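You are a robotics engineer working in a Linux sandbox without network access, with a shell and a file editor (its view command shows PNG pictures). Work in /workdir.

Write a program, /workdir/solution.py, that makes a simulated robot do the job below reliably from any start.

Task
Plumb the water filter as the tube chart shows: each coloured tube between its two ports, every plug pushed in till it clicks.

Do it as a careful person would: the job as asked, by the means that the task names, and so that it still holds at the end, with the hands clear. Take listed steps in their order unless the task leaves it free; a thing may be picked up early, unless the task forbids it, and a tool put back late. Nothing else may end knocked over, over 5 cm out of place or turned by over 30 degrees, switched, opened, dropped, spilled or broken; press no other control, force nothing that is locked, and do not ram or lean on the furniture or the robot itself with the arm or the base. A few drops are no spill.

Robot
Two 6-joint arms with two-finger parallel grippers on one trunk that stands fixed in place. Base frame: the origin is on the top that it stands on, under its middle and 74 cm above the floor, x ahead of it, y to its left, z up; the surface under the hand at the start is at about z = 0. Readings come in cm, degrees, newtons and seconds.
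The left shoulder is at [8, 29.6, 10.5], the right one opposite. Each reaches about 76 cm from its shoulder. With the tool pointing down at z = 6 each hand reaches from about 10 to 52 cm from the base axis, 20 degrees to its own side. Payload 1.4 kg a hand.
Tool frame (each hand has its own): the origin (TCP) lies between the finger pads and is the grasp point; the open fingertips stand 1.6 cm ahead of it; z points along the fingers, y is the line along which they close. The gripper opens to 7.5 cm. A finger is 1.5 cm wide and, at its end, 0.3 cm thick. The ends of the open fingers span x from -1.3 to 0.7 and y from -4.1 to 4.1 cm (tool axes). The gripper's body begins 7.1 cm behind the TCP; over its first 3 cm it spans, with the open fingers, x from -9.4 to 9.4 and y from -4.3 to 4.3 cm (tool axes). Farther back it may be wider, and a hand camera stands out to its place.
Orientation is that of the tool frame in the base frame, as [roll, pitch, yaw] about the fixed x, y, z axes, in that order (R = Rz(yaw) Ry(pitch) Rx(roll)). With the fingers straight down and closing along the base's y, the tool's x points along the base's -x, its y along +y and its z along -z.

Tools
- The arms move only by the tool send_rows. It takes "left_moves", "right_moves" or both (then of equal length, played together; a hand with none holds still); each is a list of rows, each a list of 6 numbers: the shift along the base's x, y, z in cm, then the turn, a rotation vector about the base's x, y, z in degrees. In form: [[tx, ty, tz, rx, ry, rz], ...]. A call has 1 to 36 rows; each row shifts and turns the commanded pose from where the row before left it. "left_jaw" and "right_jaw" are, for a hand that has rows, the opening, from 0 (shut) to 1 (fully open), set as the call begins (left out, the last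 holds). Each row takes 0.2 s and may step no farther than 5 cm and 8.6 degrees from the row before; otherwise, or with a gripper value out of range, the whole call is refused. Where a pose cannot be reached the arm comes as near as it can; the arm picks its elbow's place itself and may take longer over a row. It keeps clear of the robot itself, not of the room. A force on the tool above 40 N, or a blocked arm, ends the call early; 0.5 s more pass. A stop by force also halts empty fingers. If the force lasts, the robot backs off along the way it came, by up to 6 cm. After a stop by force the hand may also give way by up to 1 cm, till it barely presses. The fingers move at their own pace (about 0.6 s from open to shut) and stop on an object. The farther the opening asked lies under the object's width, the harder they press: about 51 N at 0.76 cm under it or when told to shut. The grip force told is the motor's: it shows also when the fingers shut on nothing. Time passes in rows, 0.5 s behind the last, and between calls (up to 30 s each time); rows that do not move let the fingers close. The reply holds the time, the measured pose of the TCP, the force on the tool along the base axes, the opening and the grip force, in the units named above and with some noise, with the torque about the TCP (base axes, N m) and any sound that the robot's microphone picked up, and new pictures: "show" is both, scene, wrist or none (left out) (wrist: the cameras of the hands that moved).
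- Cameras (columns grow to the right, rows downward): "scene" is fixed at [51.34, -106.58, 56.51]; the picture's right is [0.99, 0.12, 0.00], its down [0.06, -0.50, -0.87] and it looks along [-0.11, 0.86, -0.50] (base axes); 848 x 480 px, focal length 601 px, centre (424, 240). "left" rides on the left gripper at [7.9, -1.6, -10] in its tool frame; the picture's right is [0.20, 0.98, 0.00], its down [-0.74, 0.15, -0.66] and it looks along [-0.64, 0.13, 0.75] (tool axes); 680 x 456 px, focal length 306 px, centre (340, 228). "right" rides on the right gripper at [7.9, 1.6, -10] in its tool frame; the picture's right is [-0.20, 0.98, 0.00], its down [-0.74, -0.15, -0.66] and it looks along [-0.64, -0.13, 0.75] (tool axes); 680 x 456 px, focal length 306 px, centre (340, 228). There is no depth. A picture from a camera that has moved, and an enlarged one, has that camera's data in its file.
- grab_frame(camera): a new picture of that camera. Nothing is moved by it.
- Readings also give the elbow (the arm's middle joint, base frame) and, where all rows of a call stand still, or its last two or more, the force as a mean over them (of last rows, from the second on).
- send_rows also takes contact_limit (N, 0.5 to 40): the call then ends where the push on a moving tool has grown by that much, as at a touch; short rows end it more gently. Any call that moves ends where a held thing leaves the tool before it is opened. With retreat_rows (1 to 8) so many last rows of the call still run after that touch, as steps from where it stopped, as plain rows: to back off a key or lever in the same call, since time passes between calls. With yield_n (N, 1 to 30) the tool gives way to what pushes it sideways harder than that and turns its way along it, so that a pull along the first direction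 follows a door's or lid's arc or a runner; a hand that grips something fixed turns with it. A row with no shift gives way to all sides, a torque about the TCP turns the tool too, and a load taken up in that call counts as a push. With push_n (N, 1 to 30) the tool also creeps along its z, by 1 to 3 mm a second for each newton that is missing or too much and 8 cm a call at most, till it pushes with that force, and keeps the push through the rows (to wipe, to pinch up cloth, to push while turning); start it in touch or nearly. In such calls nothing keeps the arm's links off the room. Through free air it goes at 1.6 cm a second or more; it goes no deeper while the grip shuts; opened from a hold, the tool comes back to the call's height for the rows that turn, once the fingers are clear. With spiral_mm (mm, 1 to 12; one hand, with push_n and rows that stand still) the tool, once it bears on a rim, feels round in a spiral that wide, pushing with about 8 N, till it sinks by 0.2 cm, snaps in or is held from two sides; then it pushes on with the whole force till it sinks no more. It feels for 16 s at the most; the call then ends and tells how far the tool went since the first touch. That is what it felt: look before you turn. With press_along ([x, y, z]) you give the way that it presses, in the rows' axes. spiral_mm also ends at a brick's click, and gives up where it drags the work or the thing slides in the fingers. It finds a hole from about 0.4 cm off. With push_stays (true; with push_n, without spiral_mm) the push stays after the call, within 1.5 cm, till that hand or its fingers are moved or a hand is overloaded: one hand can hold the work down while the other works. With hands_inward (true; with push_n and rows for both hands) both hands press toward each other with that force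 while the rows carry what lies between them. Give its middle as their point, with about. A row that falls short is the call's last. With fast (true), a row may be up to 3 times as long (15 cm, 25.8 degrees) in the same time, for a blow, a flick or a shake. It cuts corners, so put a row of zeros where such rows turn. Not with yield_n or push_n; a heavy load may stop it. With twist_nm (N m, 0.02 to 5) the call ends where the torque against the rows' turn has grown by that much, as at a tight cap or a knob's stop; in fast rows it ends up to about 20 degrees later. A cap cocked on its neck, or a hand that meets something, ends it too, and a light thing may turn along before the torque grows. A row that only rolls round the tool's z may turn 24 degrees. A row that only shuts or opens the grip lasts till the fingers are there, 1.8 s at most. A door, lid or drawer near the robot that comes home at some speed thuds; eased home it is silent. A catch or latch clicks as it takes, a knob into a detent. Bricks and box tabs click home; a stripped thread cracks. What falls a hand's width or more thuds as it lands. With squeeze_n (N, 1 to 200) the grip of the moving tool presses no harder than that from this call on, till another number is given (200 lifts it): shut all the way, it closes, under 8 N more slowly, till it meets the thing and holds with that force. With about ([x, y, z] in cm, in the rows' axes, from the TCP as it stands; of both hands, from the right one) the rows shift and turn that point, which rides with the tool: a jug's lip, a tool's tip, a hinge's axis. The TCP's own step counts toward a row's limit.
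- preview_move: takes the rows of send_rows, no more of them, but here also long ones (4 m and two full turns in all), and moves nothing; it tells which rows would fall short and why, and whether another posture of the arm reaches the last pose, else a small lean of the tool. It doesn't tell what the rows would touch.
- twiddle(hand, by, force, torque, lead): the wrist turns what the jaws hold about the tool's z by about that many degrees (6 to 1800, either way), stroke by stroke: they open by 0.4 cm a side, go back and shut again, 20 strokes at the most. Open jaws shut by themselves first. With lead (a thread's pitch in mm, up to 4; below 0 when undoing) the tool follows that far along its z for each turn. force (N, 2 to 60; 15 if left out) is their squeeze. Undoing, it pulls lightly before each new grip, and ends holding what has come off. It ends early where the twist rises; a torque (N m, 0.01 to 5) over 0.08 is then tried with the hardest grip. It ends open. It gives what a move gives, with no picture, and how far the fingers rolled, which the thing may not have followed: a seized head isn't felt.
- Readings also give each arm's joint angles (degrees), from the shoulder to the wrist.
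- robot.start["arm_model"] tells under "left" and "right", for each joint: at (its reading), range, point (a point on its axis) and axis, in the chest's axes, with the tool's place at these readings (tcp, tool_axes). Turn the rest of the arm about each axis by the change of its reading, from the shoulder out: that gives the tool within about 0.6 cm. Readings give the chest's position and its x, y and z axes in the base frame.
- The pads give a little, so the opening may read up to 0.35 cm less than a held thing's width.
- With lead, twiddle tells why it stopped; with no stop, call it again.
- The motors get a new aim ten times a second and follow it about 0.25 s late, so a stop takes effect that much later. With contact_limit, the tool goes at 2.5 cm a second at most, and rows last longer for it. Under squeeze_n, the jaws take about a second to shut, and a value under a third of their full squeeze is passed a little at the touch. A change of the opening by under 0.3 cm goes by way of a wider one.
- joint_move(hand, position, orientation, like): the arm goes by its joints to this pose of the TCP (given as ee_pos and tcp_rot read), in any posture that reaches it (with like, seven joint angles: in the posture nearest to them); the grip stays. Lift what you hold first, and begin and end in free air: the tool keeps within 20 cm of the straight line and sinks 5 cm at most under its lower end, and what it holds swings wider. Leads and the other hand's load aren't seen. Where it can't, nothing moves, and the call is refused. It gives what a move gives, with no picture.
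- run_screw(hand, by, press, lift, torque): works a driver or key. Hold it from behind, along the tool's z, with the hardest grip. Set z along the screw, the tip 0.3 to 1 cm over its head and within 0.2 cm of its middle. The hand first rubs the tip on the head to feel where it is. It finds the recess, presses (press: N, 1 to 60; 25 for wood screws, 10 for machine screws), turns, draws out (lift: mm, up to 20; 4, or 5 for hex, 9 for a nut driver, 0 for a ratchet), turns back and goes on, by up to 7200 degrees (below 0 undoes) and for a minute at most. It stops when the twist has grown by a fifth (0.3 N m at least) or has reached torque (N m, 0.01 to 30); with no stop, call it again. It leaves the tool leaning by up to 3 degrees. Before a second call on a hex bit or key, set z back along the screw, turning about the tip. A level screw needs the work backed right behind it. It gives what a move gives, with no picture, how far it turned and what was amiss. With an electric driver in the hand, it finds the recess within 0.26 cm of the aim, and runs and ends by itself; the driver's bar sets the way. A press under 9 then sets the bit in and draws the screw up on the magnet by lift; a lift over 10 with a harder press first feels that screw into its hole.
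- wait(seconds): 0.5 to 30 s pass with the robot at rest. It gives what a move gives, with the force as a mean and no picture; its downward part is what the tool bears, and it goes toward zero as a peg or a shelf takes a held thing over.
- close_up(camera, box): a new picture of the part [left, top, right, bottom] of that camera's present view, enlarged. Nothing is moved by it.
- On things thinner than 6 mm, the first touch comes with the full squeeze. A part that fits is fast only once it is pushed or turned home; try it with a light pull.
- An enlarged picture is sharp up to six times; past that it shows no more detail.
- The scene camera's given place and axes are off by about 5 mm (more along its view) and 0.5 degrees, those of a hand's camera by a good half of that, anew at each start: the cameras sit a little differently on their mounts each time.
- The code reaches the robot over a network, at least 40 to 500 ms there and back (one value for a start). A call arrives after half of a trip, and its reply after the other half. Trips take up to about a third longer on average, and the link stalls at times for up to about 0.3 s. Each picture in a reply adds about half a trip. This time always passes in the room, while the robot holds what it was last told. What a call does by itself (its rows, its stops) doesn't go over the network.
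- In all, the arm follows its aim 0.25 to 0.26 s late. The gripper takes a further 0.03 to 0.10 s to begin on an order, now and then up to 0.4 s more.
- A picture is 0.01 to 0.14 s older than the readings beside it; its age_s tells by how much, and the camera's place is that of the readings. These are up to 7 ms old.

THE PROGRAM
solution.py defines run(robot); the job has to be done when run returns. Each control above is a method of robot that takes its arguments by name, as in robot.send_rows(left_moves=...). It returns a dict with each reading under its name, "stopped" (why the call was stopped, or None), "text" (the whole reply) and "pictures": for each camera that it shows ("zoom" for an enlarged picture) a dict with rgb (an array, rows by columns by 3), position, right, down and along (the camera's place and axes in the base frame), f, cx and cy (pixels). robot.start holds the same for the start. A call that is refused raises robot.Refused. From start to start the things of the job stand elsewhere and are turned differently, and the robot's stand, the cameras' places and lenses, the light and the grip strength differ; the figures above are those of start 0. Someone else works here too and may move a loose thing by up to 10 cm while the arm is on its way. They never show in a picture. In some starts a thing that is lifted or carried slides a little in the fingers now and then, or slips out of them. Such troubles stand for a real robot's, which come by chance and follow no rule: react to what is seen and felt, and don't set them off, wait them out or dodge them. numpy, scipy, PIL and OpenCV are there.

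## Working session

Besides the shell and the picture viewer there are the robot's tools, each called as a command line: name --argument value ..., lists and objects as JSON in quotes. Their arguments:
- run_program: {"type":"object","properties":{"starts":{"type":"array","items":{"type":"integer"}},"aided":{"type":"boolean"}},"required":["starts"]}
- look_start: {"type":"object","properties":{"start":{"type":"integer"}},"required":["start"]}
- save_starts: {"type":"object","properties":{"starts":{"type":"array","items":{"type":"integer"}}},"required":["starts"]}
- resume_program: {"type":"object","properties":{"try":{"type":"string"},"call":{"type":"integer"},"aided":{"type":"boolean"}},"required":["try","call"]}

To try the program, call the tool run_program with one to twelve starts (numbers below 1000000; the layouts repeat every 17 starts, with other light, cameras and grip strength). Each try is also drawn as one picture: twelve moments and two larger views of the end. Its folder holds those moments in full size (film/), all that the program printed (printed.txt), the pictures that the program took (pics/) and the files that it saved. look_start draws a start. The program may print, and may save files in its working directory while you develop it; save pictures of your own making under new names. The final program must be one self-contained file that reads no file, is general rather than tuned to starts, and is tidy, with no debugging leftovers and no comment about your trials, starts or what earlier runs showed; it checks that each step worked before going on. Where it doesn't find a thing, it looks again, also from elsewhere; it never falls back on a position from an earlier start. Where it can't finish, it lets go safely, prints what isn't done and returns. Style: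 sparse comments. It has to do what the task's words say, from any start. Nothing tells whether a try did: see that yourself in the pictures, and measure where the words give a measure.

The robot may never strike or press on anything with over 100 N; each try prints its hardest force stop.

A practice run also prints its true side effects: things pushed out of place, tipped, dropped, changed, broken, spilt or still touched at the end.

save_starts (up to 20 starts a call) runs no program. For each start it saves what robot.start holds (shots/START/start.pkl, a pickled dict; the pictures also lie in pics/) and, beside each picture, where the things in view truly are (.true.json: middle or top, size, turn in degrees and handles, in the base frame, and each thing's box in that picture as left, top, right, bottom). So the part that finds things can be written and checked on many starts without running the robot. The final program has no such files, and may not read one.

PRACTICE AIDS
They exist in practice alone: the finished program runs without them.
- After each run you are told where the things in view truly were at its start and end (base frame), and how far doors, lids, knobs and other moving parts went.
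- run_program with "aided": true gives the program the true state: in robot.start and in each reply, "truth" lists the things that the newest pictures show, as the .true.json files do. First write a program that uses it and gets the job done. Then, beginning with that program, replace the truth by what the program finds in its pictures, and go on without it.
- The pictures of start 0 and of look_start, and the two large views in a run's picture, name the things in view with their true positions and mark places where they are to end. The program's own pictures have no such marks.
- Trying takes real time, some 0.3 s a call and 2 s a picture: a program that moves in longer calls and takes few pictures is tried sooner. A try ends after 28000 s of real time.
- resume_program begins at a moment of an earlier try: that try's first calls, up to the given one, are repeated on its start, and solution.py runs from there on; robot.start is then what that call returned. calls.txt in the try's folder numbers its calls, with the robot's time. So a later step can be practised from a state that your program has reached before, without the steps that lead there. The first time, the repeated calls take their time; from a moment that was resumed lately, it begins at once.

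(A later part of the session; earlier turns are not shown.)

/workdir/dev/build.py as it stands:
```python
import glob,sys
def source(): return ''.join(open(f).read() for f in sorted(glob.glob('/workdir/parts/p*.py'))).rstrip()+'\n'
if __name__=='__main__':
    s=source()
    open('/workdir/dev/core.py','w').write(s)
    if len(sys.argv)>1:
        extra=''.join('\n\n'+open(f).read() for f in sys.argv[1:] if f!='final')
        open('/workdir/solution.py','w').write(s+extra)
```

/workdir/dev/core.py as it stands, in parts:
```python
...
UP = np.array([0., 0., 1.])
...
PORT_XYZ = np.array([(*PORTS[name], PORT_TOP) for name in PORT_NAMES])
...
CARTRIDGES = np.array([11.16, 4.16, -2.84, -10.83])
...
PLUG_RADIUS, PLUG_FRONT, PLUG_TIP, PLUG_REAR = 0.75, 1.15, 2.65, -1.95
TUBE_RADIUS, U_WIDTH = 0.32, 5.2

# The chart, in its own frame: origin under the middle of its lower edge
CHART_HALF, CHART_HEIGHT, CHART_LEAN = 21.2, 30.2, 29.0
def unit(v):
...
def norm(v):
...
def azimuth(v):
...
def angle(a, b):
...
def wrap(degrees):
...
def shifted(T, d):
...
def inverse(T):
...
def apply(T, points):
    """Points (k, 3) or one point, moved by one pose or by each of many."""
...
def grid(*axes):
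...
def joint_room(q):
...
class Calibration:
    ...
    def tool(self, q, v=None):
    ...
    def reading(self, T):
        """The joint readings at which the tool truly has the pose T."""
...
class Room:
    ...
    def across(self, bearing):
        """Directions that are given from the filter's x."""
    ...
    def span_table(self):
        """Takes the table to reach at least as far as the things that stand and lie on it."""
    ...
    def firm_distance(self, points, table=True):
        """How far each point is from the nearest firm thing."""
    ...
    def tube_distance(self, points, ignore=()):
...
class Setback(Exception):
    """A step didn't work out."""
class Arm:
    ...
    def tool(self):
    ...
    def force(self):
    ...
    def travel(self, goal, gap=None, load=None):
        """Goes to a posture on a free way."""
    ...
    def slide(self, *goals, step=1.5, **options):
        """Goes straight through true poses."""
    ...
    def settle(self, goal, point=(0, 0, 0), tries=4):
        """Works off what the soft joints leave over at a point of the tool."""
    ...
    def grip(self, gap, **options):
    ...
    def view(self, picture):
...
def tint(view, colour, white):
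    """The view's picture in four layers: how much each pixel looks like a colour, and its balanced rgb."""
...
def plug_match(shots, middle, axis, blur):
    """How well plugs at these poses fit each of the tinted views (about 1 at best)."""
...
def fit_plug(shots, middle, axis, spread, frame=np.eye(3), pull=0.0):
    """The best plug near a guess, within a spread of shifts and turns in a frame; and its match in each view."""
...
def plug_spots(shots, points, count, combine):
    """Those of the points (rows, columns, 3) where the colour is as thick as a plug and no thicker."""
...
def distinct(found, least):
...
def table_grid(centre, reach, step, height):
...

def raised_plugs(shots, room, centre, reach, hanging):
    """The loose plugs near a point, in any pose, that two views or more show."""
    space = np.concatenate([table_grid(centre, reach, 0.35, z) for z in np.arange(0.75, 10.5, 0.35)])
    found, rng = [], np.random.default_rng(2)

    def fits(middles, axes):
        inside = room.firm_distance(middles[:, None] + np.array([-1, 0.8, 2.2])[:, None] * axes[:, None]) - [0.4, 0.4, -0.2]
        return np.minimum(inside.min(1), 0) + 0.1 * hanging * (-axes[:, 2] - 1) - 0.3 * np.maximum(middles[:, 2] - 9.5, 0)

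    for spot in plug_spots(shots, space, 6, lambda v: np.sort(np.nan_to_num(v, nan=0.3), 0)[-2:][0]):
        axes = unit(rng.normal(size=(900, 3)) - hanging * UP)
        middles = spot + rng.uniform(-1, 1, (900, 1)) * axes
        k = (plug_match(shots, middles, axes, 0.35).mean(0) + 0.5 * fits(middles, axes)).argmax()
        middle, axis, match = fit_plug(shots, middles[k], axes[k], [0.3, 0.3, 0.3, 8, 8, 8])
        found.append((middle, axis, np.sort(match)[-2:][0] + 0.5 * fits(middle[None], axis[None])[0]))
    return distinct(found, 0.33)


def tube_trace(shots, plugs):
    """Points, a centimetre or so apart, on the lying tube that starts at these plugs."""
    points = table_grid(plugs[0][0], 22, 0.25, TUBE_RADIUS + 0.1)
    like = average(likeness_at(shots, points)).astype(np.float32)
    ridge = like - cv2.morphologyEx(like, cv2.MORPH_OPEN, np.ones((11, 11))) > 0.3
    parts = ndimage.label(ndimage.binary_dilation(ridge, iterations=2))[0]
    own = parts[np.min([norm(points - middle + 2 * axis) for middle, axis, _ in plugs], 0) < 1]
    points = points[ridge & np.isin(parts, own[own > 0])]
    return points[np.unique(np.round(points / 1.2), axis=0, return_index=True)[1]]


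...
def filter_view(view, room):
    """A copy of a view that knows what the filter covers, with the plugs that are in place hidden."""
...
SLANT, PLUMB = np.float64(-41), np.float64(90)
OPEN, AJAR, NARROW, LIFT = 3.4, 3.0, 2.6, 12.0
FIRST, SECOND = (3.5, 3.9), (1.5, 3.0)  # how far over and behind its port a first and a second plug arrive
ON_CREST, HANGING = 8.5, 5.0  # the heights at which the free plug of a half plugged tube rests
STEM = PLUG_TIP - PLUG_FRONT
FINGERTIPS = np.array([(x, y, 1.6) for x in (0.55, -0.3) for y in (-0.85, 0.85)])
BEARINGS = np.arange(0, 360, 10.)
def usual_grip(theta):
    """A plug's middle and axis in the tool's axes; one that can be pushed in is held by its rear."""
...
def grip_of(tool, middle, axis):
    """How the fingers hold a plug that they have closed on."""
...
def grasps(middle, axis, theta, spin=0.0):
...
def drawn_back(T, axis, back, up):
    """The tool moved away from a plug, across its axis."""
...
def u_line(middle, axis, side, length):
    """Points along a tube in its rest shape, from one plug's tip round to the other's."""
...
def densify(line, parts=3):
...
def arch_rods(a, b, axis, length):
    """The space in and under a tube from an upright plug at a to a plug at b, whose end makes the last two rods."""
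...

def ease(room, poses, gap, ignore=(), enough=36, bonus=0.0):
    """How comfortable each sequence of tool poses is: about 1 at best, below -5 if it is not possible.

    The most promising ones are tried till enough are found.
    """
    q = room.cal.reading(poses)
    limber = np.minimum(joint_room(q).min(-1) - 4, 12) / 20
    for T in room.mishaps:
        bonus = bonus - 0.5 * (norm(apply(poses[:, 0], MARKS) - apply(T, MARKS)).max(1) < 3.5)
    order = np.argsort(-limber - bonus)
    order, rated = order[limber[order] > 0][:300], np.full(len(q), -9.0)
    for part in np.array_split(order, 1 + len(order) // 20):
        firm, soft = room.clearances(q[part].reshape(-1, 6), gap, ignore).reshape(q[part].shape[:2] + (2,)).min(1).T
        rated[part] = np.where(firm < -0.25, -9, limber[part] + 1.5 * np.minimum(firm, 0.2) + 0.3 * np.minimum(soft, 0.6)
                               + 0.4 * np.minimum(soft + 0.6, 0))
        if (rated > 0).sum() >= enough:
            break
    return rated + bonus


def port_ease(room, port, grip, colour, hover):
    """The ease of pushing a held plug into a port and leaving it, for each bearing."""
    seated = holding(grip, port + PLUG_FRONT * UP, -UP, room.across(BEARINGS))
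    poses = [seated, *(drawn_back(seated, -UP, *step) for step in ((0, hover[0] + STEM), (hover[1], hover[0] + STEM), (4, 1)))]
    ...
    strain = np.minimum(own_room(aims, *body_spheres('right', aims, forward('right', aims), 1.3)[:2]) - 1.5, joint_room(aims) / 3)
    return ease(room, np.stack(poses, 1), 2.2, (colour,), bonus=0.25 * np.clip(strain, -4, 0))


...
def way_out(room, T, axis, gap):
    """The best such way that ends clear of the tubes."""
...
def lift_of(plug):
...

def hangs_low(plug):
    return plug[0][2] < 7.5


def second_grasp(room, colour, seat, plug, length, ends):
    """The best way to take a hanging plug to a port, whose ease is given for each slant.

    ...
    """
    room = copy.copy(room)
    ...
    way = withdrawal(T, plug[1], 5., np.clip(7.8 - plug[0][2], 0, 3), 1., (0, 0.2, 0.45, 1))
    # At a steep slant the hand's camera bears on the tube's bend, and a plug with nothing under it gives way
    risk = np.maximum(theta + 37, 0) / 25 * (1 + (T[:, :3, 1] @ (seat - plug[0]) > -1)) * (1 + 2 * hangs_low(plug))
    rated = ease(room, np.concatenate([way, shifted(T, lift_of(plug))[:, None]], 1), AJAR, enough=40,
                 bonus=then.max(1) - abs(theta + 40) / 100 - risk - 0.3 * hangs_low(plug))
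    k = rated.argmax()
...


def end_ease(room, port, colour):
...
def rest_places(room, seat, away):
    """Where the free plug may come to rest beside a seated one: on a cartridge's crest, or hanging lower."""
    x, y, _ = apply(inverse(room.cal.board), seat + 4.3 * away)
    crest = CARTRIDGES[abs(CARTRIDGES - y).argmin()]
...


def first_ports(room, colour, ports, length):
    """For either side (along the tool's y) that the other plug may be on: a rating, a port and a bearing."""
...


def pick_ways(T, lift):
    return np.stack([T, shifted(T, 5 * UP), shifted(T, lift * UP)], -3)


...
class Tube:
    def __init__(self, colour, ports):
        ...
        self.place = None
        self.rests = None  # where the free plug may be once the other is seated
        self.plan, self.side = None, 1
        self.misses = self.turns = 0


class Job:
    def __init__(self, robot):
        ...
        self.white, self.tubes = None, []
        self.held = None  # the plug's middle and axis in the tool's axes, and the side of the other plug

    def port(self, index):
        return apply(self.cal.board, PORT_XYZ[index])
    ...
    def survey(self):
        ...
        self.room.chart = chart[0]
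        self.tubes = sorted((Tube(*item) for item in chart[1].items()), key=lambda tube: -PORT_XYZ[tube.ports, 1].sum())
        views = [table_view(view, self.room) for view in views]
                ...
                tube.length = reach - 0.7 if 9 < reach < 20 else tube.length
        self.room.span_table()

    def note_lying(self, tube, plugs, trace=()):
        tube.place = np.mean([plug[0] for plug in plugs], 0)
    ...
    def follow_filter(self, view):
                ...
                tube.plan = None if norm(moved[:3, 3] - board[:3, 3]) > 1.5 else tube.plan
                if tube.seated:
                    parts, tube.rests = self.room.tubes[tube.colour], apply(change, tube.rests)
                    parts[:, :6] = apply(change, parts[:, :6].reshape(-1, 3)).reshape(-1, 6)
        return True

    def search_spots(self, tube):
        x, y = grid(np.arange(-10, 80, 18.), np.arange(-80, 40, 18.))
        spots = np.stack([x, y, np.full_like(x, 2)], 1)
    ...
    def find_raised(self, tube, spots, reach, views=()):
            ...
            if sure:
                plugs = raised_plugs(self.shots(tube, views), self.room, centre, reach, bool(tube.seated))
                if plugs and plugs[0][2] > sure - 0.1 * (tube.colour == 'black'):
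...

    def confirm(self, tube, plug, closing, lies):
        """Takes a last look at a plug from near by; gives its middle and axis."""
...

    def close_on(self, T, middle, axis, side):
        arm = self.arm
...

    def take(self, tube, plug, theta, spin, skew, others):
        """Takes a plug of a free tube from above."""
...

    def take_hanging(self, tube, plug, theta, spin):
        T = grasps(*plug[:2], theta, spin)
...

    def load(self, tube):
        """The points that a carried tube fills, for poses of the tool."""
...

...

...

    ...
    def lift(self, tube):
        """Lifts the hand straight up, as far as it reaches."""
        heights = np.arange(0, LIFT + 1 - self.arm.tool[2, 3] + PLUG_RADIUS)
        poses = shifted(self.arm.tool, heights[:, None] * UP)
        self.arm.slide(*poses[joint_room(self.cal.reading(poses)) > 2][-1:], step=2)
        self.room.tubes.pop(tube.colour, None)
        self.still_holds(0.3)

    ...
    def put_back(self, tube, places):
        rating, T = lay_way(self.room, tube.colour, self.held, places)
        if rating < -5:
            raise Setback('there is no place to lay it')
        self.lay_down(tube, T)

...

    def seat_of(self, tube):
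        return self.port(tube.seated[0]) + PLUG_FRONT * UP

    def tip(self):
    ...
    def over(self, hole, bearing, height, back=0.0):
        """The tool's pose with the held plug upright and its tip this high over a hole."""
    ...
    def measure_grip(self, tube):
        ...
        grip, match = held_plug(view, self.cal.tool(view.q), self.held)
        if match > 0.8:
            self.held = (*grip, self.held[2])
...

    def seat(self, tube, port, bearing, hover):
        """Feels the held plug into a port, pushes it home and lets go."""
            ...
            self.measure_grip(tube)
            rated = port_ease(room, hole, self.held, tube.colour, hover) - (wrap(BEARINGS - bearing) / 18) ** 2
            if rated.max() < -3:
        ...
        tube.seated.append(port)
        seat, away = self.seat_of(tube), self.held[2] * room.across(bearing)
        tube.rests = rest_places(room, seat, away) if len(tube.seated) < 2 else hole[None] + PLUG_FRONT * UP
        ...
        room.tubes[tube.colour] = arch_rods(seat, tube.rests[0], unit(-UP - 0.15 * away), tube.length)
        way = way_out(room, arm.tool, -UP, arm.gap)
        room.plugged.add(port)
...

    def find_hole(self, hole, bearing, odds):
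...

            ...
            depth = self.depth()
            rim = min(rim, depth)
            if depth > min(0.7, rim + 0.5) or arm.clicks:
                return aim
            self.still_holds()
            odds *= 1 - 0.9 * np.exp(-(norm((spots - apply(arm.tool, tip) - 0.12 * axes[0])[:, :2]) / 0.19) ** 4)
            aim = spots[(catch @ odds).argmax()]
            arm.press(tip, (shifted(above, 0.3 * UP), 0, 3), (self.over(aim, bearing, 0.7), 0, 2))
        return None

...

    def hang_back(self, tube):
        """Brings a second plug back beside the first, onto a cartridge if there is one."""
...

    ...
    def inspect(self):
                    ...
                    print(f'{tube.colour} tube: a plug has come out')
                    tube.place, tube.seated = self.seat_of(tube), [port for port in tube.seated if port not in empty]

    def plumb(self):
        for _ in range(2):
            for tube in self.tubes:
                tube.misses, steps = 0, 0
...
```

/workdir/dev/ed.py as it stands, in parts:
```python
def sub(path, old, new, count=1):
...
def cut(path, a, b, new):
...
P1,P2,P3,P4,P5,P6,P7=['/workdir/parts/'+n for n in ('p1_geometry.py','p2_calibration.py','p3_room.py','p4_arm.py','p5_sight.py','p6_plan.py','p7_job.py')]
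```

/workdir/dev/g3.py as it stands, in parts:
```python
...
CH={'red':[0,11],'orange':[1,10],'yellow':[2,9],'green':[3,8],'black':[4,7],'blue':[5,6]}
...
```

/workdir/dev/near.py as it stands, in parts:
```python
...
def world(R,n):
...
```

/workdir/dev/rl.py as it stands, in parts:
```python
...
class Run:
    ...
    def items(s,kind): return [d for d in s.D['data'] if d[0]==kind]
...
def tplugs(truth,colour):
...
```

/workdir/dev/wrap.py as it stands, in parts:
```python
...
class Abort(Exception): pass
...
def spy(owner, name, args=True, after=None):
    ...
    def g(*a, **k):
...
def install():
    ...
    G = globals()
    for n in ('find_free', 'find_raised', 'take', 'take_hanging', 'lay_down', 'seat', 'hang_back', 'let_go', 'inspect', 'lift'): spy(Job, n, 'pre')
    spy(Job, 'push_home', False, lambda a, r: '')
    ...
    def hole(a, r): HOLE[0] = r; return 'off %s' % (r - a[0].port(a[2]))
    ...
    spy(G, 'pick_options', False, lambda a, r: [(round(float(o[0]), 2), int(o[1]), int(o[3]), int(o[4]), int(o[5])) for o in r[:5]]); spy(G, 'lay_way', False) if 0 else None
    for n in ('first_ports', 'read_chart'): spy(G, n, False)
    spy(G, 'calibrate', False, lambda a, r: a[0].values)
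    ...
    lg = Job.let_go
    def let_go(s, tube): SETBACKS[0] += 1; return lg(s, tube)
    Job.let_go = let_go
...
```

```bash
cd /workdir/dev; cat ed.py; cat > e_ctx8a.py <<'E'
from ed import *
# hanging plugs lean toward the seated one
cut(P5,'def raised_plugs(','def tube_trace(','''def leaning(seat, middle):
    """The axis of a half plugged tube's free plug, which leans toward the seated one."""
    return unit(-UP - (0.2 if middle[2] < LOW else 0.11) * unit((middle - seat) * [1, 1, 0]))


def raised_plugs(shots, room, centre, reach, seat=None):
    """The loose plugs near a point, in any pose, that two views or more show; their tube may be in a seat."""
    space = np.concatenate([table_grid(centre, reach, 0.35, z) for z in np.arange(0.75, 10.5, 0.35)])
    found, rng, hanging = [], np.random.default_rng(2), seat is not None

    def fits(middles, axes):
        inside = room.firm_distance(middles[:, None] + np.array([-1, 0.8, 2.2])[:, None] * axes[:, None]) - [0.4, 0.4, -0.2]
        return np.minimum(inside.min(1), 0) + 0.1 * hanging * (-axes[:, 2] - 1) - 0.3 * np.maximum(middles[:, 2] - 9.5, 0)

    def fitted(spot, axes, play):
        middles = spot + rng.uniform(-1.2, 1.2, (len(axes), 1)) * axes
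        k = (plug_match(shots, middles, axes, 0.35).mean(0) + 0.5 * fits(middles, axes)).argmax()
        middle, axis, match = fit_plug(shots, middles[k], axes[k], [0.3, 0.3, 0.3, play, play, play])
        return middle, axis, np.sort(match)[-2:][0] + 0.5 * fits(middle[None], axis[None])[0]

    for spot in plug_spots(shots, space, 6, lambda v: np.sort(np.nan_to_num(v, nan=0.3), 0)[-2:][0]):
        free = fitted(spot, unit(rng.normal(size=(900, 3)) - hanging * UP), 8)
        usual = fitted(spot, np.tile(leaning(seat, spot), (40, 1)), 0.3) if hanging else free
        found.append(usual if usual[2] > free[2] - 0.15 else free)
    return distinct(found, 0.33)


''')
sub(P1,"TUBE_RADIUS, U_WIDTH = 0.32, 5.2\n","""TUBE_RADIUS, U_WIDTH = 0.32, 5.2
BESIDE, ON_CREST, LOW, HANGING = 4.3, 8.5, 7.5, 5.0  # where the free plug of a half plugged tube rests: aside, and heights
""")
sub(P6,"ON_CREST, HANGING = 8.5, 5.0  # the heights at which the free plug of a half plugged tube rests\n","")
E
python3 e_ctx8a.py; python3 build.py; cat > h8.py <<'E'
from near import *
for name in sys.argv[1:]:
    R=Run(name)
    for d in R.items('raised_plugs'):
        kind,n,shots,c,args,r,truth=d
        if not args[2] or not r: continue
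        tp=tplugs(truth,c)
        if len(tp)<2: continue
        cal,room,S=world(R,n); room.plugged={p for t in S['tubes'] for p in t['seated']}
        t=[t for t in S['tubes'] if t['colour']==c][0]; seat=apply(cal.board,PORT_XYZ[t['seated'][0]])+1.15*UP
        vs=[filter_view(R.view(k,cam),room) for k,cam in shots]
        new=raised_plugs([(v,tint(v,c,R.white)) for v in vs],room,args[0],args[1],seat)
        tp.sort(key=lambda t:abs(t['centre'][2]-6.9)+t['tilt']/10); off=np.array(tp[1]['centre'])-tp[0]['centre']
        s=''
        for p in (r[0],new[0]) if new else (r[0],):
            est=p[0]+.35*p[1]-(seat-.35*UP); s+=' | m %.2f err %s t%.0f'%(p[2],est-off,angle(p[1],-UP))
        print(name[-7:],n,c[:3],len(shots),'true',tp[1]['tilt'],s,flush=True)
E
export OMP_NUM_THREADS=1 OPENBLAS_NUM_THREADS=1; python3 h8.py 026_start17 026_start19 026_start22 024_start2 > /tmp/a.txt 2>&1 & python3 h8.py 026_start23 026_start26 024_start5 > /tmp/b.txt 2>&1; wait; cat /tmp/a.txt /tmp/b.txt | sed -E 's/\[ +/[/g; s/ +/ /g' | cut -c6-130
```

```text
def sub(path, old, new, count=1):
    s=open(path).read(); assert old in s,(path,old[:60]); open(path,'w').write(s.replace(old,new,count))
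def cut(path, a, b, new):
    s=open(path).read(); i=s.index(a); j=s.index(b,i) if b else len(s); open(path,'w').write(s[:i]+new+s[j:])
P1,P2,P3,P4,P5,P6,P7=['/workdir/parts/'+n for n in ('p1_geometry.py','p2_calibration.py','p3_room.py','p4_arm.py','p5_sight.py','p6_plan.py','p7_job.py')]
17 70 red 2 true 10 | m 0.59 err [-0.04 0.05 -0.06] t16 | m 0.56 err [-0.01 -0.05 -0.44] t11
17 146 ora 2 true 11 | m 0.73 err [-0.17 -0.01 0.11] t15 | m 0.72 err [-0.15 -0.01 0.07] t14
17 161 ora 2 true 11 | m 0.70 err [-0.13 -0.2 0.11] t17 | m 0.70 err [-0.12 -0.21 0.13] t17
17 179 ora 2 true 11 | m 0.73 err [-0.11 -0.06 0.11] t16 | m 0.73 err [-0.1 -0.06 0.11] t17
17 187 ora 2 true 11 | m 0.71 err [-0.2 -0.03 0.11] t14 | m 0.71 err [-0.21 -0.02 0.13] t13
17 205 ora 2 true 18 | m 0.47 err [-0.54 -0.05 1.92] t15 | m 0.51 err [-0.52 -0.08 1.93] t13
17 207 ora 3 true 18 | m 0.51 err [-0.51 -0.09 1.95] t13 | m 0.51 err [-0.52 -0.06 1.93] t13
17 220 ora 2 true 30 | m 0.55 err [-0.19 0.12 0.43] t32 | m 0.55 err [-0.2 0.12 0.45] t32
17 222 ora 3 true 30 | m 0.60 err [-0.17 0.06 0.51] t32 | m 0.60 err [-0.17 0.05 0.5 ] t32
17 265 yel 2 true 11 | m 0.68 err [-0.23 0.16 0.16] t12 | m 0.68 err [-0.23 0.16 0.16] t12
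17 279 yel 2 true 12 | m 0.69 err [-0.09 0.03 -0. ] t13 | m 0.68 err [-0.09 0.04 -0.02] t13
17 298 yel 2 true 44 | m 0.43 err [-0.18 2.35 1.26] t78 | m 0.40 err [-3.07 0.06 4.42] t79
17 300 yel 3 true 44 | m 0.50 err [-0.09 -0.21 0.3 ] t43 | m 0.50 err [-0.09 -0.22 0.3 ] t43
17 305 yel 2 true 44 | m 0.45 err [-0.08 -0.34 0.23] t40 | m 0.46 err [-0.07 -0.33 0.24] t41
17 307 yel 3 true 44 | m 0.50 err [-0.99 0.81 -0.57] t29 | m 0.46 err [-0.06 -0.3 0.27] t41
17 317 yel 2 true 44 | m 0.47 err [-0.12 -0.17 0.41] t44 | m 0.47 err [-0.12 -0.18 0.4 ] t44
17 319 yel 3 true 44 | m 0.46 err [-0.13 -0.21 0.35] t44 | m 0.46 err [-0.12 -0.21 0.34] t44
17 321 yel 4 true 44 | m 0.46 err [-0.14 -0.19 0.36] t44 | m 0.46 err [-0.13 -0.21 0.35] t44
17 326 yel 2 true 44 | m 0.39 err [-0.1 -0.09 0.12] t42 | m 0.39 err [-0.1 -0.1 0.11] t42
17 328 yel 3 true 44 | m 0.55 err [-0.15 -0.1 0.24] t45 | m 0.54 err [-0.15 -0.09 0.25] t45
19 56 red 2 true 5 | m 0.67 err [-0.07 0.08 -0.42] t3 | m 0.67 err [-0.07 0.08 -0.4 ] t3
19 131 ora 2 true 5 | m 0.76 err [0. -0.03 0.07] t2 | m 0.76 err [-0.01 -0.03 0.1 ] t2
19 203 yel 2 true 10 | m 0.62 err [0.02 0.02 0.05] t14 | m 0.61 err [0.01 0.01 0.14] t17
19 215 yel 2 true 17 | m 0.63 err [0.03 -0.04 -0.08] t32 | m 0.63 err [0.02 -0.04 -0.02] t33
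19 229 yel 2 true 10 | m 0.69 err [-0.09 -0. -0.09] t12 | m 0.66 err [-0.12 -0.06 -0.28] t11
19 244 yel 2 true 9 | m 0.65 err [0.05 -0.11 0.03] t10 | m 0.68 err [-0.01 -0.09 0.29] t10
19 262 yel 2 true 11 | m 0.68 err [-0.02 -0.14 0.29] t24 | m 0.67 err [0. -0.14 0.26] t23
22 53 red 2 true 9 | m 0.63 err [-0.21 -0.08 -0.33] t7 | m 0.63 err [-0.21 -0.08 -0.34] t7
22 122 ora 2 true 5 | m 0.71 err [-0. 0.18 -0.25] t32 | m 0.73 err [-0.05 0.05 -0.08] t4
22 141 ora 2 true 18 | m 0.50 err [0.16 -0.29 1.29] t20 | m 0.45 err [-0.14 0.2 -0.03] t14
22 143 ora 3 true 18 | m 0.72 err [-0.08 0.06 0.05] t17 | m 0.71 err [-0.13 0.02 0.19] t19
22 231 ora 2 true 18 | m 0.46 err [-0. -0.02 -0.01] t21 | m 0.46 err [0.05 0.04 -0.21] t5
22 233 ora 3 true 18 | m 0.47 err [-0.01 -0.04 0.02] t21 | m 0.45 err [0.08 0.05 -0.27] t10
22 235 ora 4 true 18 | m 0.65 err [-0.12 -0.08 0.21] t19 | m 0.65 err [-0.11 -0.08 0.2 ] t19
22 300 yel 2 true 7 | m 0.78 err [-0.15 0.13 -0.01] t6 | m 0.78 err [-0.15 0.13 -0.02] t6
22 392 gre 2 true 10 | m 0.72 err [-0.15 0.34 -0.09] t14 | m 0.71 err [-0.16 0.34 -0.07] t11
22 407 gre 2 true 12 | m 0.64 err [-0.17 0.12 0.18] t14 | m 0.63 err [-0.15 0.13 0.15] t14
22 542 blu 2 true 10 | m 0.62 err [0.12 0.14 0.14] t14 | m 0.67 err [0.17 0.22 -0.07] t10
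t2 73 bla 2 true 11 | m 0.58 err [0.16 0.09 -0.77] t12 | m 0.56 err [0.19 -0.12 -0.32] t11
t2 118 bla 2 true 15 | m 0.62 err [0.15 0.05 -0.01] t18 | m 0.60 err [0.17 0.08 -0.02] t16
t2 194 blu 2 true 9 | m 0.68 err [0.12 0.12 -0.13] t15 | m 0.63 err [0.16 0.06 -0.09] t12
23 70 red 2 true 9 | m 0.61 err [-0.21 0.06 1.02] t32 | m 0.54 err [0.05 0.15 0.2 ] t7
23 82 red 2 true 7 | m 0.52 err [0.09 0.18 0.2 ] t12 | m 0.51 err [0.08 0.22 0.33] t5
23 84 red 3 true 7 | m 0.69 err [0.04 0.13 0.44] t10 | m 0.66 err [0.05 0.16 0.36] t8
23 127 ora 2 true 9 | m 0.73 err [-0.05 -0.01 0.27] t9 | m 0.73 err [-0.06 -0.01 0.28] t9
23 203 yel 2 true 12 | m 0.66 err [0.03 0.11 0.07] t17 | m 0.67 err [0.02 0.12 0.03] t14
23 218 yel 2 true 11 | m 0.69 err [0.07 -0.05 0.08] t11 | m 0.69 err [0.07 -0.04 0.06] t11
23 237 yel 2 true 13 | m 0.65 err [0.15 0.13 -0.1 ] t18 | m 0.66 err [0.14 0.13 -0.07] t16
23 252 yel 2 true 12 | m 0.65 err [0.07 0.02 0.11] t14 | m 0.64 err [0.07 0.02 0.09] t13
23 271 yel 2 true 13 | m 0.64 err [-0.01 0.04 0.22] t14 | m 0.59 err [-0.13 -0. 0.67] t9
23 285 yel 2 true 13 | m 0.70 err [-0.11 0.04 0.37] t20 | m 0.67 err [-0.02 0.06 0. ] t16
23 336 gre 2 true 12 | m 0.55 err [0.12 0.08 -0.31] t13 | m 0.55 err [0.11 0.08 -0.36] t12
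23 338 gre 3 true 12 | m 0.81 err [0.23 -0.08 -0.01] t12 | m 0.81 err [0.24 -0.15 0.2 ] t13
23 353 gre 2 true 15 | m 0.61 err [0.06 0.12 0.25] t15 | m 0.61 err [0.07 0.11 0.22] t15
23 373 gre 2 true 16 | m 0.55 err [-0.33 0.17 0.62] t18 | m 0.53 err [-0.27 0.17 0.49] t16
23 375 gre 3 true 16 | m 0.63 err [-0.12 0.1 0.12] t18 | m 0.66 err [-0.21 0.13 0.41] t12
23 528 blu 2 true 9 | m 0.85 err [0.18 -0.09 -0.16] t17 | m 0.84 err [0.18 -0.09 -0.17] t18
23 563 yel 2 true 13 | m 0.56 err [-0.16 0.15 0.22] t8 | m 0.56 err [-0.18 0.14 0.26] t8
23 565 yel 3 true 13 | m 0.57 err [0.01 0.14 0.12] t13 | m 0.57 err [-0.02 0.14 0.14] t11
23 576 yel 2 true 14 | m 0.52 err [-0.03 0.16 0.24] t12 | m 0.53 err [-0.04 0.15 0.3 ] t12
23 578 yel 3 true 14 | m 0.53 err [-0.04 0.14 0.3 ] t12 | m 0.53 err [-0.04 0.14 0.29] t12
23 591 yel 2 true 13 | m 0.46 err [-0.19 0.07 0.12] t7 | m 0.45 err [-0.23 0.04 0.18] t6
23 593 yel 3 true 13 | m 0.53 err [-0.03 0.05 0.15] t12 | m 0.55 err [-0.07 -0.01 0.19] t12
26 81 red 2 true 10 | m 0.74 err [-0.05 -0.1 0.2 ] t11 | m 0.70 err [-0.05 -0.1 0.21] t12
26 92 red 2 true 12 | m 0.42 err [-0.36 -0.17 -0.05] t26 | m 0.39 err [-0.76 -0.33 -1.06] t10
26 94 red 3 true 11 | m 0.63 err [0.02 -0.1 0.04] t13 | m 0.63 err [0.01 -0.1 0.03] t13
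26 172 ora 2 true 11 | m 0.70 err [-0.1 -0.05 0.05] t18 | m 0.65 err [-0.11 -0.11 0.07] t17
26 183 ora 2 true 11 | m 0.66 err [0.04 -0.1 -0.14] t13 | m 0.65 err [-0.07 -0.1 0.14] t11
26 198 ora 2 true 11 | m 0.51 err [0.16 0.19 -0.56] t16 | m 0.48 err [0.2 0.17 -0.65] t13
26 200 ora 3 true 11 | m 0.51 err [0.16 0.18 -0.49] t15 | m 0.60 err [-0.11 0.06 0.32] t10
26 209 ora 2 true 11 | m 0.65 err [-0.02 0.04 0.51] t30 | m 0.64 err [-0.07 0.01 0.34] t19
26 281 yel 2 true 11 | m 0.64 err [-0.12 -0.06 0.01] t17 | m 0.63 err [-0.14 -0.04 -0.01] t14
26 294 yel 2 true 11 | m 0.69 err [-0.02 -0.06 0.17] t13 | m 0.69 err [-0.02 -0.06 0.18] t14
26 313 yel 2 true 11 | m 0.59 err [-0.03 0.01 -0.07] t13 | m 0.59 err [-0.03 -0. -0.05] t12
26 318 yel 2 true 11 | m 0.57 err [-0.09 0.06 0.01] t11 | m 0.57 err [-0.09 0.06 0.01] t12
26 320 yel 3 true 11 | m 0.54 err [-0.04 0.06 0.07] t9 | m 0.56 err [-0.01 0.04 0.14] t12
26 339 yel 2 true 11 | m 0.67 err [-0.09 -0.04 0.38] t15 | m 0.65 err [-0.09 -0.04 0.39] t15
26 354 yel 2 true 12 | m 0.63 err [-0.03 0.03 -0.05] t16 | m 0.62 err [-0.03 0.01 -0.02] t15
26 417 gre 2 true 12 | m 0.78 err [-0.2 0.05 0.06] t15 | m 0.78 err [-0.21 0.05 0.09] t15
26 425 gre 2 true 12 | m 0.66 err [-0.11 -0. -0.01] t16 | m 0.66 err [-0.11 0. 0.02] t16
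t5 57 gre 2 true 11 | m 0.43 err [-0.03 -0.18 0.47] t19 | m 0.42 err [0.07 -0.07 0.05] t9
t5 59 gre 3 true 11 | m 0.70 err [-0.11 -0.19 0.41] t10 | m 0.70 err [-0.1 -0.17 0.39] t10
t5 70 gre 2 true 11 | m 0.55 err [-0.25 0.23 0.13] t4 | m 0.57 err [-0.2 0.22 0.04] t10
t5 72 gre 3 true 11 | m 0.54 err [-0.17 0.19 0.07] t12 | m 0.58 err [-0.17 0.18 0.07] t12
t5 89 gre 2 true 11 | m 0.43 err [-0.25 0.19 0.2 ] t90 | m 0.45 err [-0.21 0.23 0.13] t10
t5 91 gre 3 true 11 | m 0.54 err [-0.17 0.19 0.15] t12 | m 0.47 err [-0.16 0.19 0.07] t14
t5 152 blu 2 true 10 | m 0.76 err [0.21 0.12 0.25] t8 | m 0.76 err [0.21 0.12 0.25] t8
```

```bash
cd /workdir/dev; cat > e_ctx8b.py <<'E'
from ed import *
sub(P5,"(40, 1)), 0.3) if","(40, 1)), 0) if")
# ease: spare joint room
sub(P6,"def ease(room, poses, gap, ignore=(), enough=36, bonus=0.0):","def ease(room, poses, gap, ignore=(), enough=36, bonus=0.0, spare=4):")
sub(P6,"np.minimum(joint_room(q).min(-1) - 4, 12) / 20","np.minimum(joint_room(q).min(-1) - spare, 12) / 20")
sub(P6,"def port_ease(room, port, grip, colour, hover):","def port_ease(room, port, grip, colour, hover, spare=4):")
sub(P6,"bonus=0.25 * np.clip(strain, -4, 0))","bonus=0.25 * np.clip(strain, -4, 0), spare=spare)")
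cut(P6,"def hangs_low(","def second_grasp(","")
sub(P6,"    # At a steep slant","    low = plug[0][2] < LOW\n    # At a steep slant")
sub(P6,"(1 + 2 * hangs_low(plug))","(1 + 2 * low)")
sub(P6,"risk - 0.3 * hangs_low(plug))","risk - 0.3 * low)")
sub(P6,"seat + 4.3 * away)","seat + BESIDE * away)")
cut(P6,"def first_ports(","def pick_ways(",'''def crest_place(room, seat, away):
    """The nearest place on a cartridge where that plug can be stood instead; or None."""
    places = apply(room.cal.board, np.stack(grid(np.arange(-5.5, 5.6, 0.25), CARTRIDGES, [ON_CREST]), 1))
    shift = norm((places - seat - BESIDE * away)[:, :2]) + 9 * (norm((places - seat)[:, :2]) < 3.9)
    return places[shift.argmin()] if shift.min() < 4 else None


def detour_rating(room, colour, seat, away, length, ends):
    """The rating for standing a low plug on a cartridge, and taking it from there."""
    crest = crest_place(room, seat, away)
    return -3 if crest is None else max(second_grasp(room, colour, seat, (crest, leaning(seat, crest)), length, ends)[0] - 0.9, -3)


def first_ports(room, colour, ports, length):
    """For either side (along the tool's y) that the other plug may be on: a rating, a port and a bearing."""
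    places = apply(room.cal.board, PORT_XYZ[ports])
    ends, best = [end_ease(room, place, colour) for place in places], {}
    for k in (0, 1):
        seat, first = places[k] + PLUG_FRONT * UP, port_ease(room, places[k], usual_grip(SLANT), colour, FIRST)
        for side in (1, -1):
            away = side * room.across(BEARINGS)
            crowd = room.tube_distance(densify(u_line(seat, -UP, away, length)), (colour,)).min(1)
            rated = first + 0.3 * np.minimum(crowd - 2, 0) - (angle(away, places[1 - k] - places[k]) / 80) ** 2
            rests = [rest_places(room, seat, direction) for direction in away]
            promise = rated + 0.35 * np.array([rest[:, 2].mean() for rest in rests])
            for j in [j for j in np.argsort(-promise)[:3] if rated[j] > max(best.get(side, (0,))[0] - 2.2, -2)]:
                then = [second_grasp(room, colour, seat, (rest, leaning(seat, rest)), length, ends[1 - k])[0] for rest in rests[j]]
                if min(then) < 1.2:
                    then = np.maximum(then, detour_rating(room, colour, seat, away[j], length, ends[1 - k]))
                best[side] = max(best.get(side, (-9,)), (rated[j] + np.mean(then), ports[k], BEARINGS[j]))
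    return best


def plumbing_order(room, tubes):
    """The hand works best from the side where no tube stands yet, so it goes outward from the best first tube."""
    tubes = sorted(tubes, key=lambda tube: -PORT_XYZ[tube.ports, 1].sum())

    def rating(tube, done):
        then = copy.copy(room)
        then.plugged = {port for other in done for port in other.ports}
        then.tubes = {other.colour: arch_rods(*apply(room.cal.board, PORT_XYZ[other.ports] + PLUG_FRONT * UP), -UP, other.length)
                      for other in done}
        return max(first_ports(then, tube.colour, tube.ports, tube.length).values(), default=(-9,))[0]

    rightward = np.array([rating(tube, tubes[:k]) for k, tube in enumerate(tubes)])
    leftward = np.array([rating(tube, tubes[k + 1:]) for k, tube in enumerate(tubes)])
    others = np.cumsum(leftward) - leftward + rightward.sum() - np.cumsum(rightward)
    first = max(np.argsort(-others - np.maximum(leftward, rightward))[:3], key=lambda k: others[k] + rating(tubes[k], []))
    return tubes[first:] + tubes[:first][::-1]


''')
# job
sub(P7,"""        self.rests = None  # where the free plug may be once the other is seated
        self.plan, self.side = None, 1
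        self.misses = self.turns = 0
""","""        self.away = self.rests = None  # once a plug is seated: the other's bearing from it, and where that may be
        self.plan, self.side = None, 1
        self.misses = self.turns = self.stands = 0
""")
sub(P7,"""        self.held = None  # the plug's middle and axis in the tool's axes, and the side of the other plug
""","""        self.held = None  # the plug's middle and axis in the tool's axes, and the side of the other plug
        self.taken = None  # the tool's pose when it closed
""")
sub(P7,"self.tubes = sorted((Tube(*item) for item in chart[1].items()), key=lambda tube: -PORT_XYZ[tube.ports, 1].sum())","self.tubes = [Tube(*item) for item in chart[1].items()]")
sub(P7,"        self.room.span_table()\n","        self.room.span_table()\n        self.tubes = plumbing_order(self.room, self.tubes)\n")
sub(P7,"centre, reach, bool(tube.seated))","centre, reach, self.seat_of(tube) if tube.seated else None)")
cut(P7,"    def close_on(","    def take(self",'''    def close_on(self, T, middle, axis, side, behind=0):
        """Shuts the fingers on a plug, or on the tube this far behind it."""
        arm = self.arm
        arm.settle(T, apply(inverse(T), middle - behind * axis), 3)
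        if not 0.3 < arm.grip(0.15 * bool(behind)) < 1.6:
            raise Setback('the fingers missed its plug')
        slipped = arm.gap < 1.1 and not behind
        self.held, self.taken = (*grip_of(arm.tool, middle + 1.7 * axis * (slipped and arm.gap < 0.8), axis), side), arm.tool
        if slipped:
            raise Setback('the fingers closed behind its plug')

''')
cut(P7,"    def take_hanging(","    def load(",'''    def take_hanging(self, tube, plug, theta, spin, behind=0):
        T = drawn_back(grasps(plug[0] - behind * plug[1], plug[1], theta, spin), plug[1], -0.5 * bool(behind), 0)
        way = way_out(self.room, T, plug[1], AJAR)[::-1]
        self.arm.travel(self.cal.reading(way[0]), AJAR)
        self.confirm(tube, plug, T[:3, 1], False)
        self.arm.slide(*way[1:], T, contact_limit=14)
        self.close_on(T, *plug[:2], 0, behind)

''')
cut(P7,"        heights = np.arange(0, LIFT","        self.room.tubes.pop(","""        poses = shifted(self.arm.tool, np.arange(max(LIFT + 1.8 - self.arm.tool[2, 3], 1))[:, None] * UP)
        self.arm.slide(poses[max(np.flatnonzero(joint_room(self.cal.reading(poses)) > 2), default=0)], step=2)
""")
cut(P7,"        if rating < -5:\n            raise Setback('its second plug is out","    def seat_of(",'''        if plug[0][2] < LOW and rating + tube.stands < detour_rating(room, tube.colour, seat, room.across(tube.away), tube.length, ends):
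            self.raise_plug(tube, plug)
        elif rating > -5:
            self.take_hanging(tube, plug, theta, spin)
            arm.slide(shifted(arm.tool, lift_of(plug)), self.over(self.port(port), bearing, *SECOND))
            self.seat(tube, port, bearing, SECOND)
        else:
            raise Setback('its second plug is out of reach')

    def raise_plug(self, tube, plug):
        """Takes the tube above a plug that hangs too low, and stands the plug higher."""
        behind, anywhere = max(ON_CREST - plug[0][2], 2.4), dict.fromkeys(np.arange(-45, -24, 5.), 0 * BEARINGS)
        rating, theta, spin, _ = second_grasp(self.room, tube.colour, self.seat_of(tube), (plug[0] - behind * plug[1], plug[1]),
                                              tube.length, anywhere)
        tube.stands += 1
        if rating < -5:
            raise Setback('it hangs out of reach')
        self.take_hanging(tube, plug, theta, spin, behind)
        self.stand(tube)

    def stand(self, tube):
        """Leaves a second plug beside the first, on a cartridge if one is near."""
        arm, seat, away = self.arm, self.seat_of(tube), self.room.across(tube.away)
        crest, low = crest_place(self.room, seat, away), rest_places(self.room, seat, away)[-1]
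        tube.rests = np.array([low if crest is None else crest, low])
        place = low * [1, 1, 0] + LOW * UP if crest is None else crest - 0.2 * UP
        T = shifted(self.taken, place - apply(self.taken, self.held[0]))
        plug = place, T[:3, :3] @ self.held[1]
        arm.slide(shifted(arm.tool, lift_of([apply(arm.tool, self.held[0])])), shifted(T, lift_of(plug)), T)
        arm.settle(T, self.tip(), 2)
        arm.grip(AJAR)
        self.held = None
        self.room.tubes[tube.colour] = arch_rods(seat, *plug, tube.length)
        arm.slide(*way_out(self.room, arm.tool, plug[1], arm.gap))

''')
cut(P7,"        if match > 0.8:","    def seat(self","""        if match < max(1.15 - 0.12 * tube.misses, 0.8):
            raise Setback('its plug sits badly in the fingers')
        self.held = (*grip, self.held[2])

""")
sub(P7,"tube.colour, hover) - (wrap","tube.colour, hover, -1) - (wrap")
cut(P7,"        seat, away = self.seat_of(tube), self.held[2]","        way = way_out(room, arm.tool, -UP","""        seat, tube.away = self.seat_of(tube), bearing + 180 * (self.held[2] < 0)
        tube.rests = rest_places(room, seat, room.across(tube.away)) if len(tube.seated) < 2 else hole[None] + PLUG_FRONT * UP
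        tube.misses, self.held = 0, None
        room.tubes[tube.colour] = arch_rods(seat, tube.rests[0], leaning(seat, tube.rests[0]), tube.length)
""")
sub(P7,"""            rim = min(rim, depth)
            if depth > min(0.7, rim + 0.5) or arm.clicks:
""","""            rim = min(rim, depth)
            if norm(arm.force[:2]) > 7.5:
                raise Setback('the hand bears on something beside the port')
            if depth > 2 and not arm.clicks:
                break
            if depth > min(0.7, rim + 0.5) or arm.clicks:
""")
cut(P7,"    def hang_back(","    def let_go(","")
sub(P7,"""                if tube.seated:
                    self.hang_back(tube)
                else:
                    self.lift(tube)
                    self.put_back(tube, self.places(tube, arm.tool[:3, 3], True))
                    return
""","""                if tube.seated:
                    self.stand(tube)
                else:
                    self.lift(tube)
                    self.put_back(tube, self.places(tube, arm.tool[:3, 3], True))
                return
""")
sub(P7,"""                    tube.place, tube.seated = self.seat_of(tube), [port for port in tube.seated if port not in empty]
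""","""                    tube.place, tube.seated = self.seat_of(tube), [port for port in tube.seated if port not in empty]
                    if tube.seated:
                        tube.away = azimuth(PORT_XYZ[sum(tube.ports) - tube.seated[0]] - PORT_XYZ[tube.seated[0]])
                        tube.rests = rest_places(self.room, self.seat_of(tube), self.room.across(tube.away))
""")
sub('wrap.py',"'seat', 'hang_back', ","'seat', 'stand', 'raise_plug', ")
sub('wrap.py',"for n in ('first_ports', 'read_chart'): spy(G, n, False)","for n in ('first_ports', 'read_chart', 'plumbing_order'): spy(G, n, False)")
E
python3 e_ctx8b.py; python3 build.py; cat > g8.py <<'E'
from g3 import *
import time
for s in (list(map(int,sys.argv[1:])) or sorted(W)):
    room,L=world(s); cal=room.cal; out=''; tot=0; ts=[]
    for c,ports in CH.items(): t=Tube(c,np.array(ports)); t.length=L[c]; ts.append(t)
    t0=time.process_time(); ts=plumbing_order(room,ts); t0=time.process_time()-t0
    for t in ts:
        c,ports=t.colour,list(t.ports); ln=L[c]; plan=first_ports(room,c,np.array(ports),ln)
        if not plan: out+=' | %s NONE'%c[:3]
        else:
            side=max(plan,key=plan.get); r,p,b=plan[side]; tot+=r
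            seat=apply(cal.board,PORT_XYZ[p])+PLUG_FRONT*UP; away=side*room.across(b); rest=rest_places(room,seat,away)
            ends=end_ease(room,apply(cal.board,PORT_XYZ[sum(ports)-p]),c); g=second_grasp(room,c,seat,(rest[-1],leaning(seat,rest[-1])),ln,ends)
            out+=' | %s %.1f p%d b%d %s %.1f %d b%d K%.1f'%(c[:3],r,p,wrap(b),''.join('CL'[int(k[2]<7)] for k in rest),g[0],g[1],wrap(g[3]),detour_rating(room,c,seat,away,ln,ends))
        a,b=apply(room.cal.board,PORT_XYZ[ports])+1.15*UP; room.tubes[c]=arch_rods(a,b,-UP,ln); room.plugged|=set(ports)
    print(s,'%.0fs'%t0,'%.1f'%tot,out,flush=True)
E
export OMP_NUM_THREADS=1 OPENBLAS_NUM_THREADS=1; python3 g8.py 0 2 6 > /tmp/a.txt 2>&1 & python3 g8.py 13 9 5 > /tmp/b.txt 2>&1; wait; cat /tmp/a.txt /tmp/b.txt
```

```text
0 58s 12.3  | blu 2.2 p5 b-90 L 1.6 -40 b-90 K-3.0 | bla 3.0 p4 b160 C 1.9 -45 b160 K1.0 | gre 2.4 p8 b170 CL 0.4 -35 b160 K0.9 | yel 2.1 p9 b-180 C 1.1 -30 b170 K0.2 | ora 1.1 p10 b-180 C 0.4 -20 b-180 K-0.5 | red 1.6 p11 b-170 CL -0.2 -30 b-140 K0.7
2 53s 14.1  | red 3.0 p11 b0 C 2.0 -45 b10 K1.1 | ora 3.1 p1 b0 C 2.1 -40 b-10 K1.2 | yel 2.5 p2 b0 C 2.1 -40 b-20 K1.2 | gre 1.5 p8 b-40 L -0.6 -40 b-30 K0.4 | bla 2.2 p7 b-40 L 1.2 -45 b-40 K0.4 | blu 1.8 p5 b-50 L 1.3 -40 b-60 K-3.0
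6 24s 12.2  | bla 1.1 p4 b160 C 0.4 -35 b-70 K-0.4 | blu 2.3 p5 b-70 L 1.4 -40 b-70 K-3.0 | gre 2.6 p8 b-180 C 2.0 -40 b170 K1.1 | yel 2.1 p9 b-170 CL -0.5 -35 b-170 K1.2 | ora 2.3 p10 b-170 CL -0.2 -30 b-160 K1.2 | red 1.9 p11 b-160 L 0.0 -35 b-150 K1.2
13 22s 12.2  | blu 2.3 p6 b170 L 1.8 -40 b-70 K-3.0 | bla 1.2 p4 b160 C 0.6 -45 b-60 K-0.0 | gre 2.7 p8 b-180 C 2.1 -40 b-180 K1.2 | yel 2.3 p9 b-170 CL -0.3 -35 b-170 K1.2 | ora 2.1 p10 b-170 CL -0.2 -30 b-160 K1.2 | red 1.6 p11 b-160 L 0.2 -35 b-150 K1.2
9 46s 15.9  | blu 2.5 p6 b160 L 1.5 -40 b-70 K-3.0 | bla 2.8 p4 b160 C 1.8 -45 b160 K0.8 | gre 2.8 p8 b-180 C 2.1 -40 b170 K1.2 | yel 3.1 p9 b-180 C 2.1 -40 b-170 K1.2 | ora 2.7 p10 b-180 C 2.1 -40 b-150 K1.2 | red 2.0 p11 b-170 CL 0.2 -35 b-130 K1.0
5 64s 15.6  | red 3.0 p11 b0 C 2.0 -35 b-120 K1.1 | ora 3.1 p1 b0 C 2.1 -40 b-10 K1.2 | yel 2.7 p2 b0 C 2.1 -40 b-20 K1.2 | gre 1.9 p8 b-30 L -0.2 -40 b-30 K0.8 | bla 2.6 p4 b-30 C 2.1 -45 b-50 K1.1 | blu 2.3 p5 b-60 L 1.5 -40 b-60 K-3.0
```

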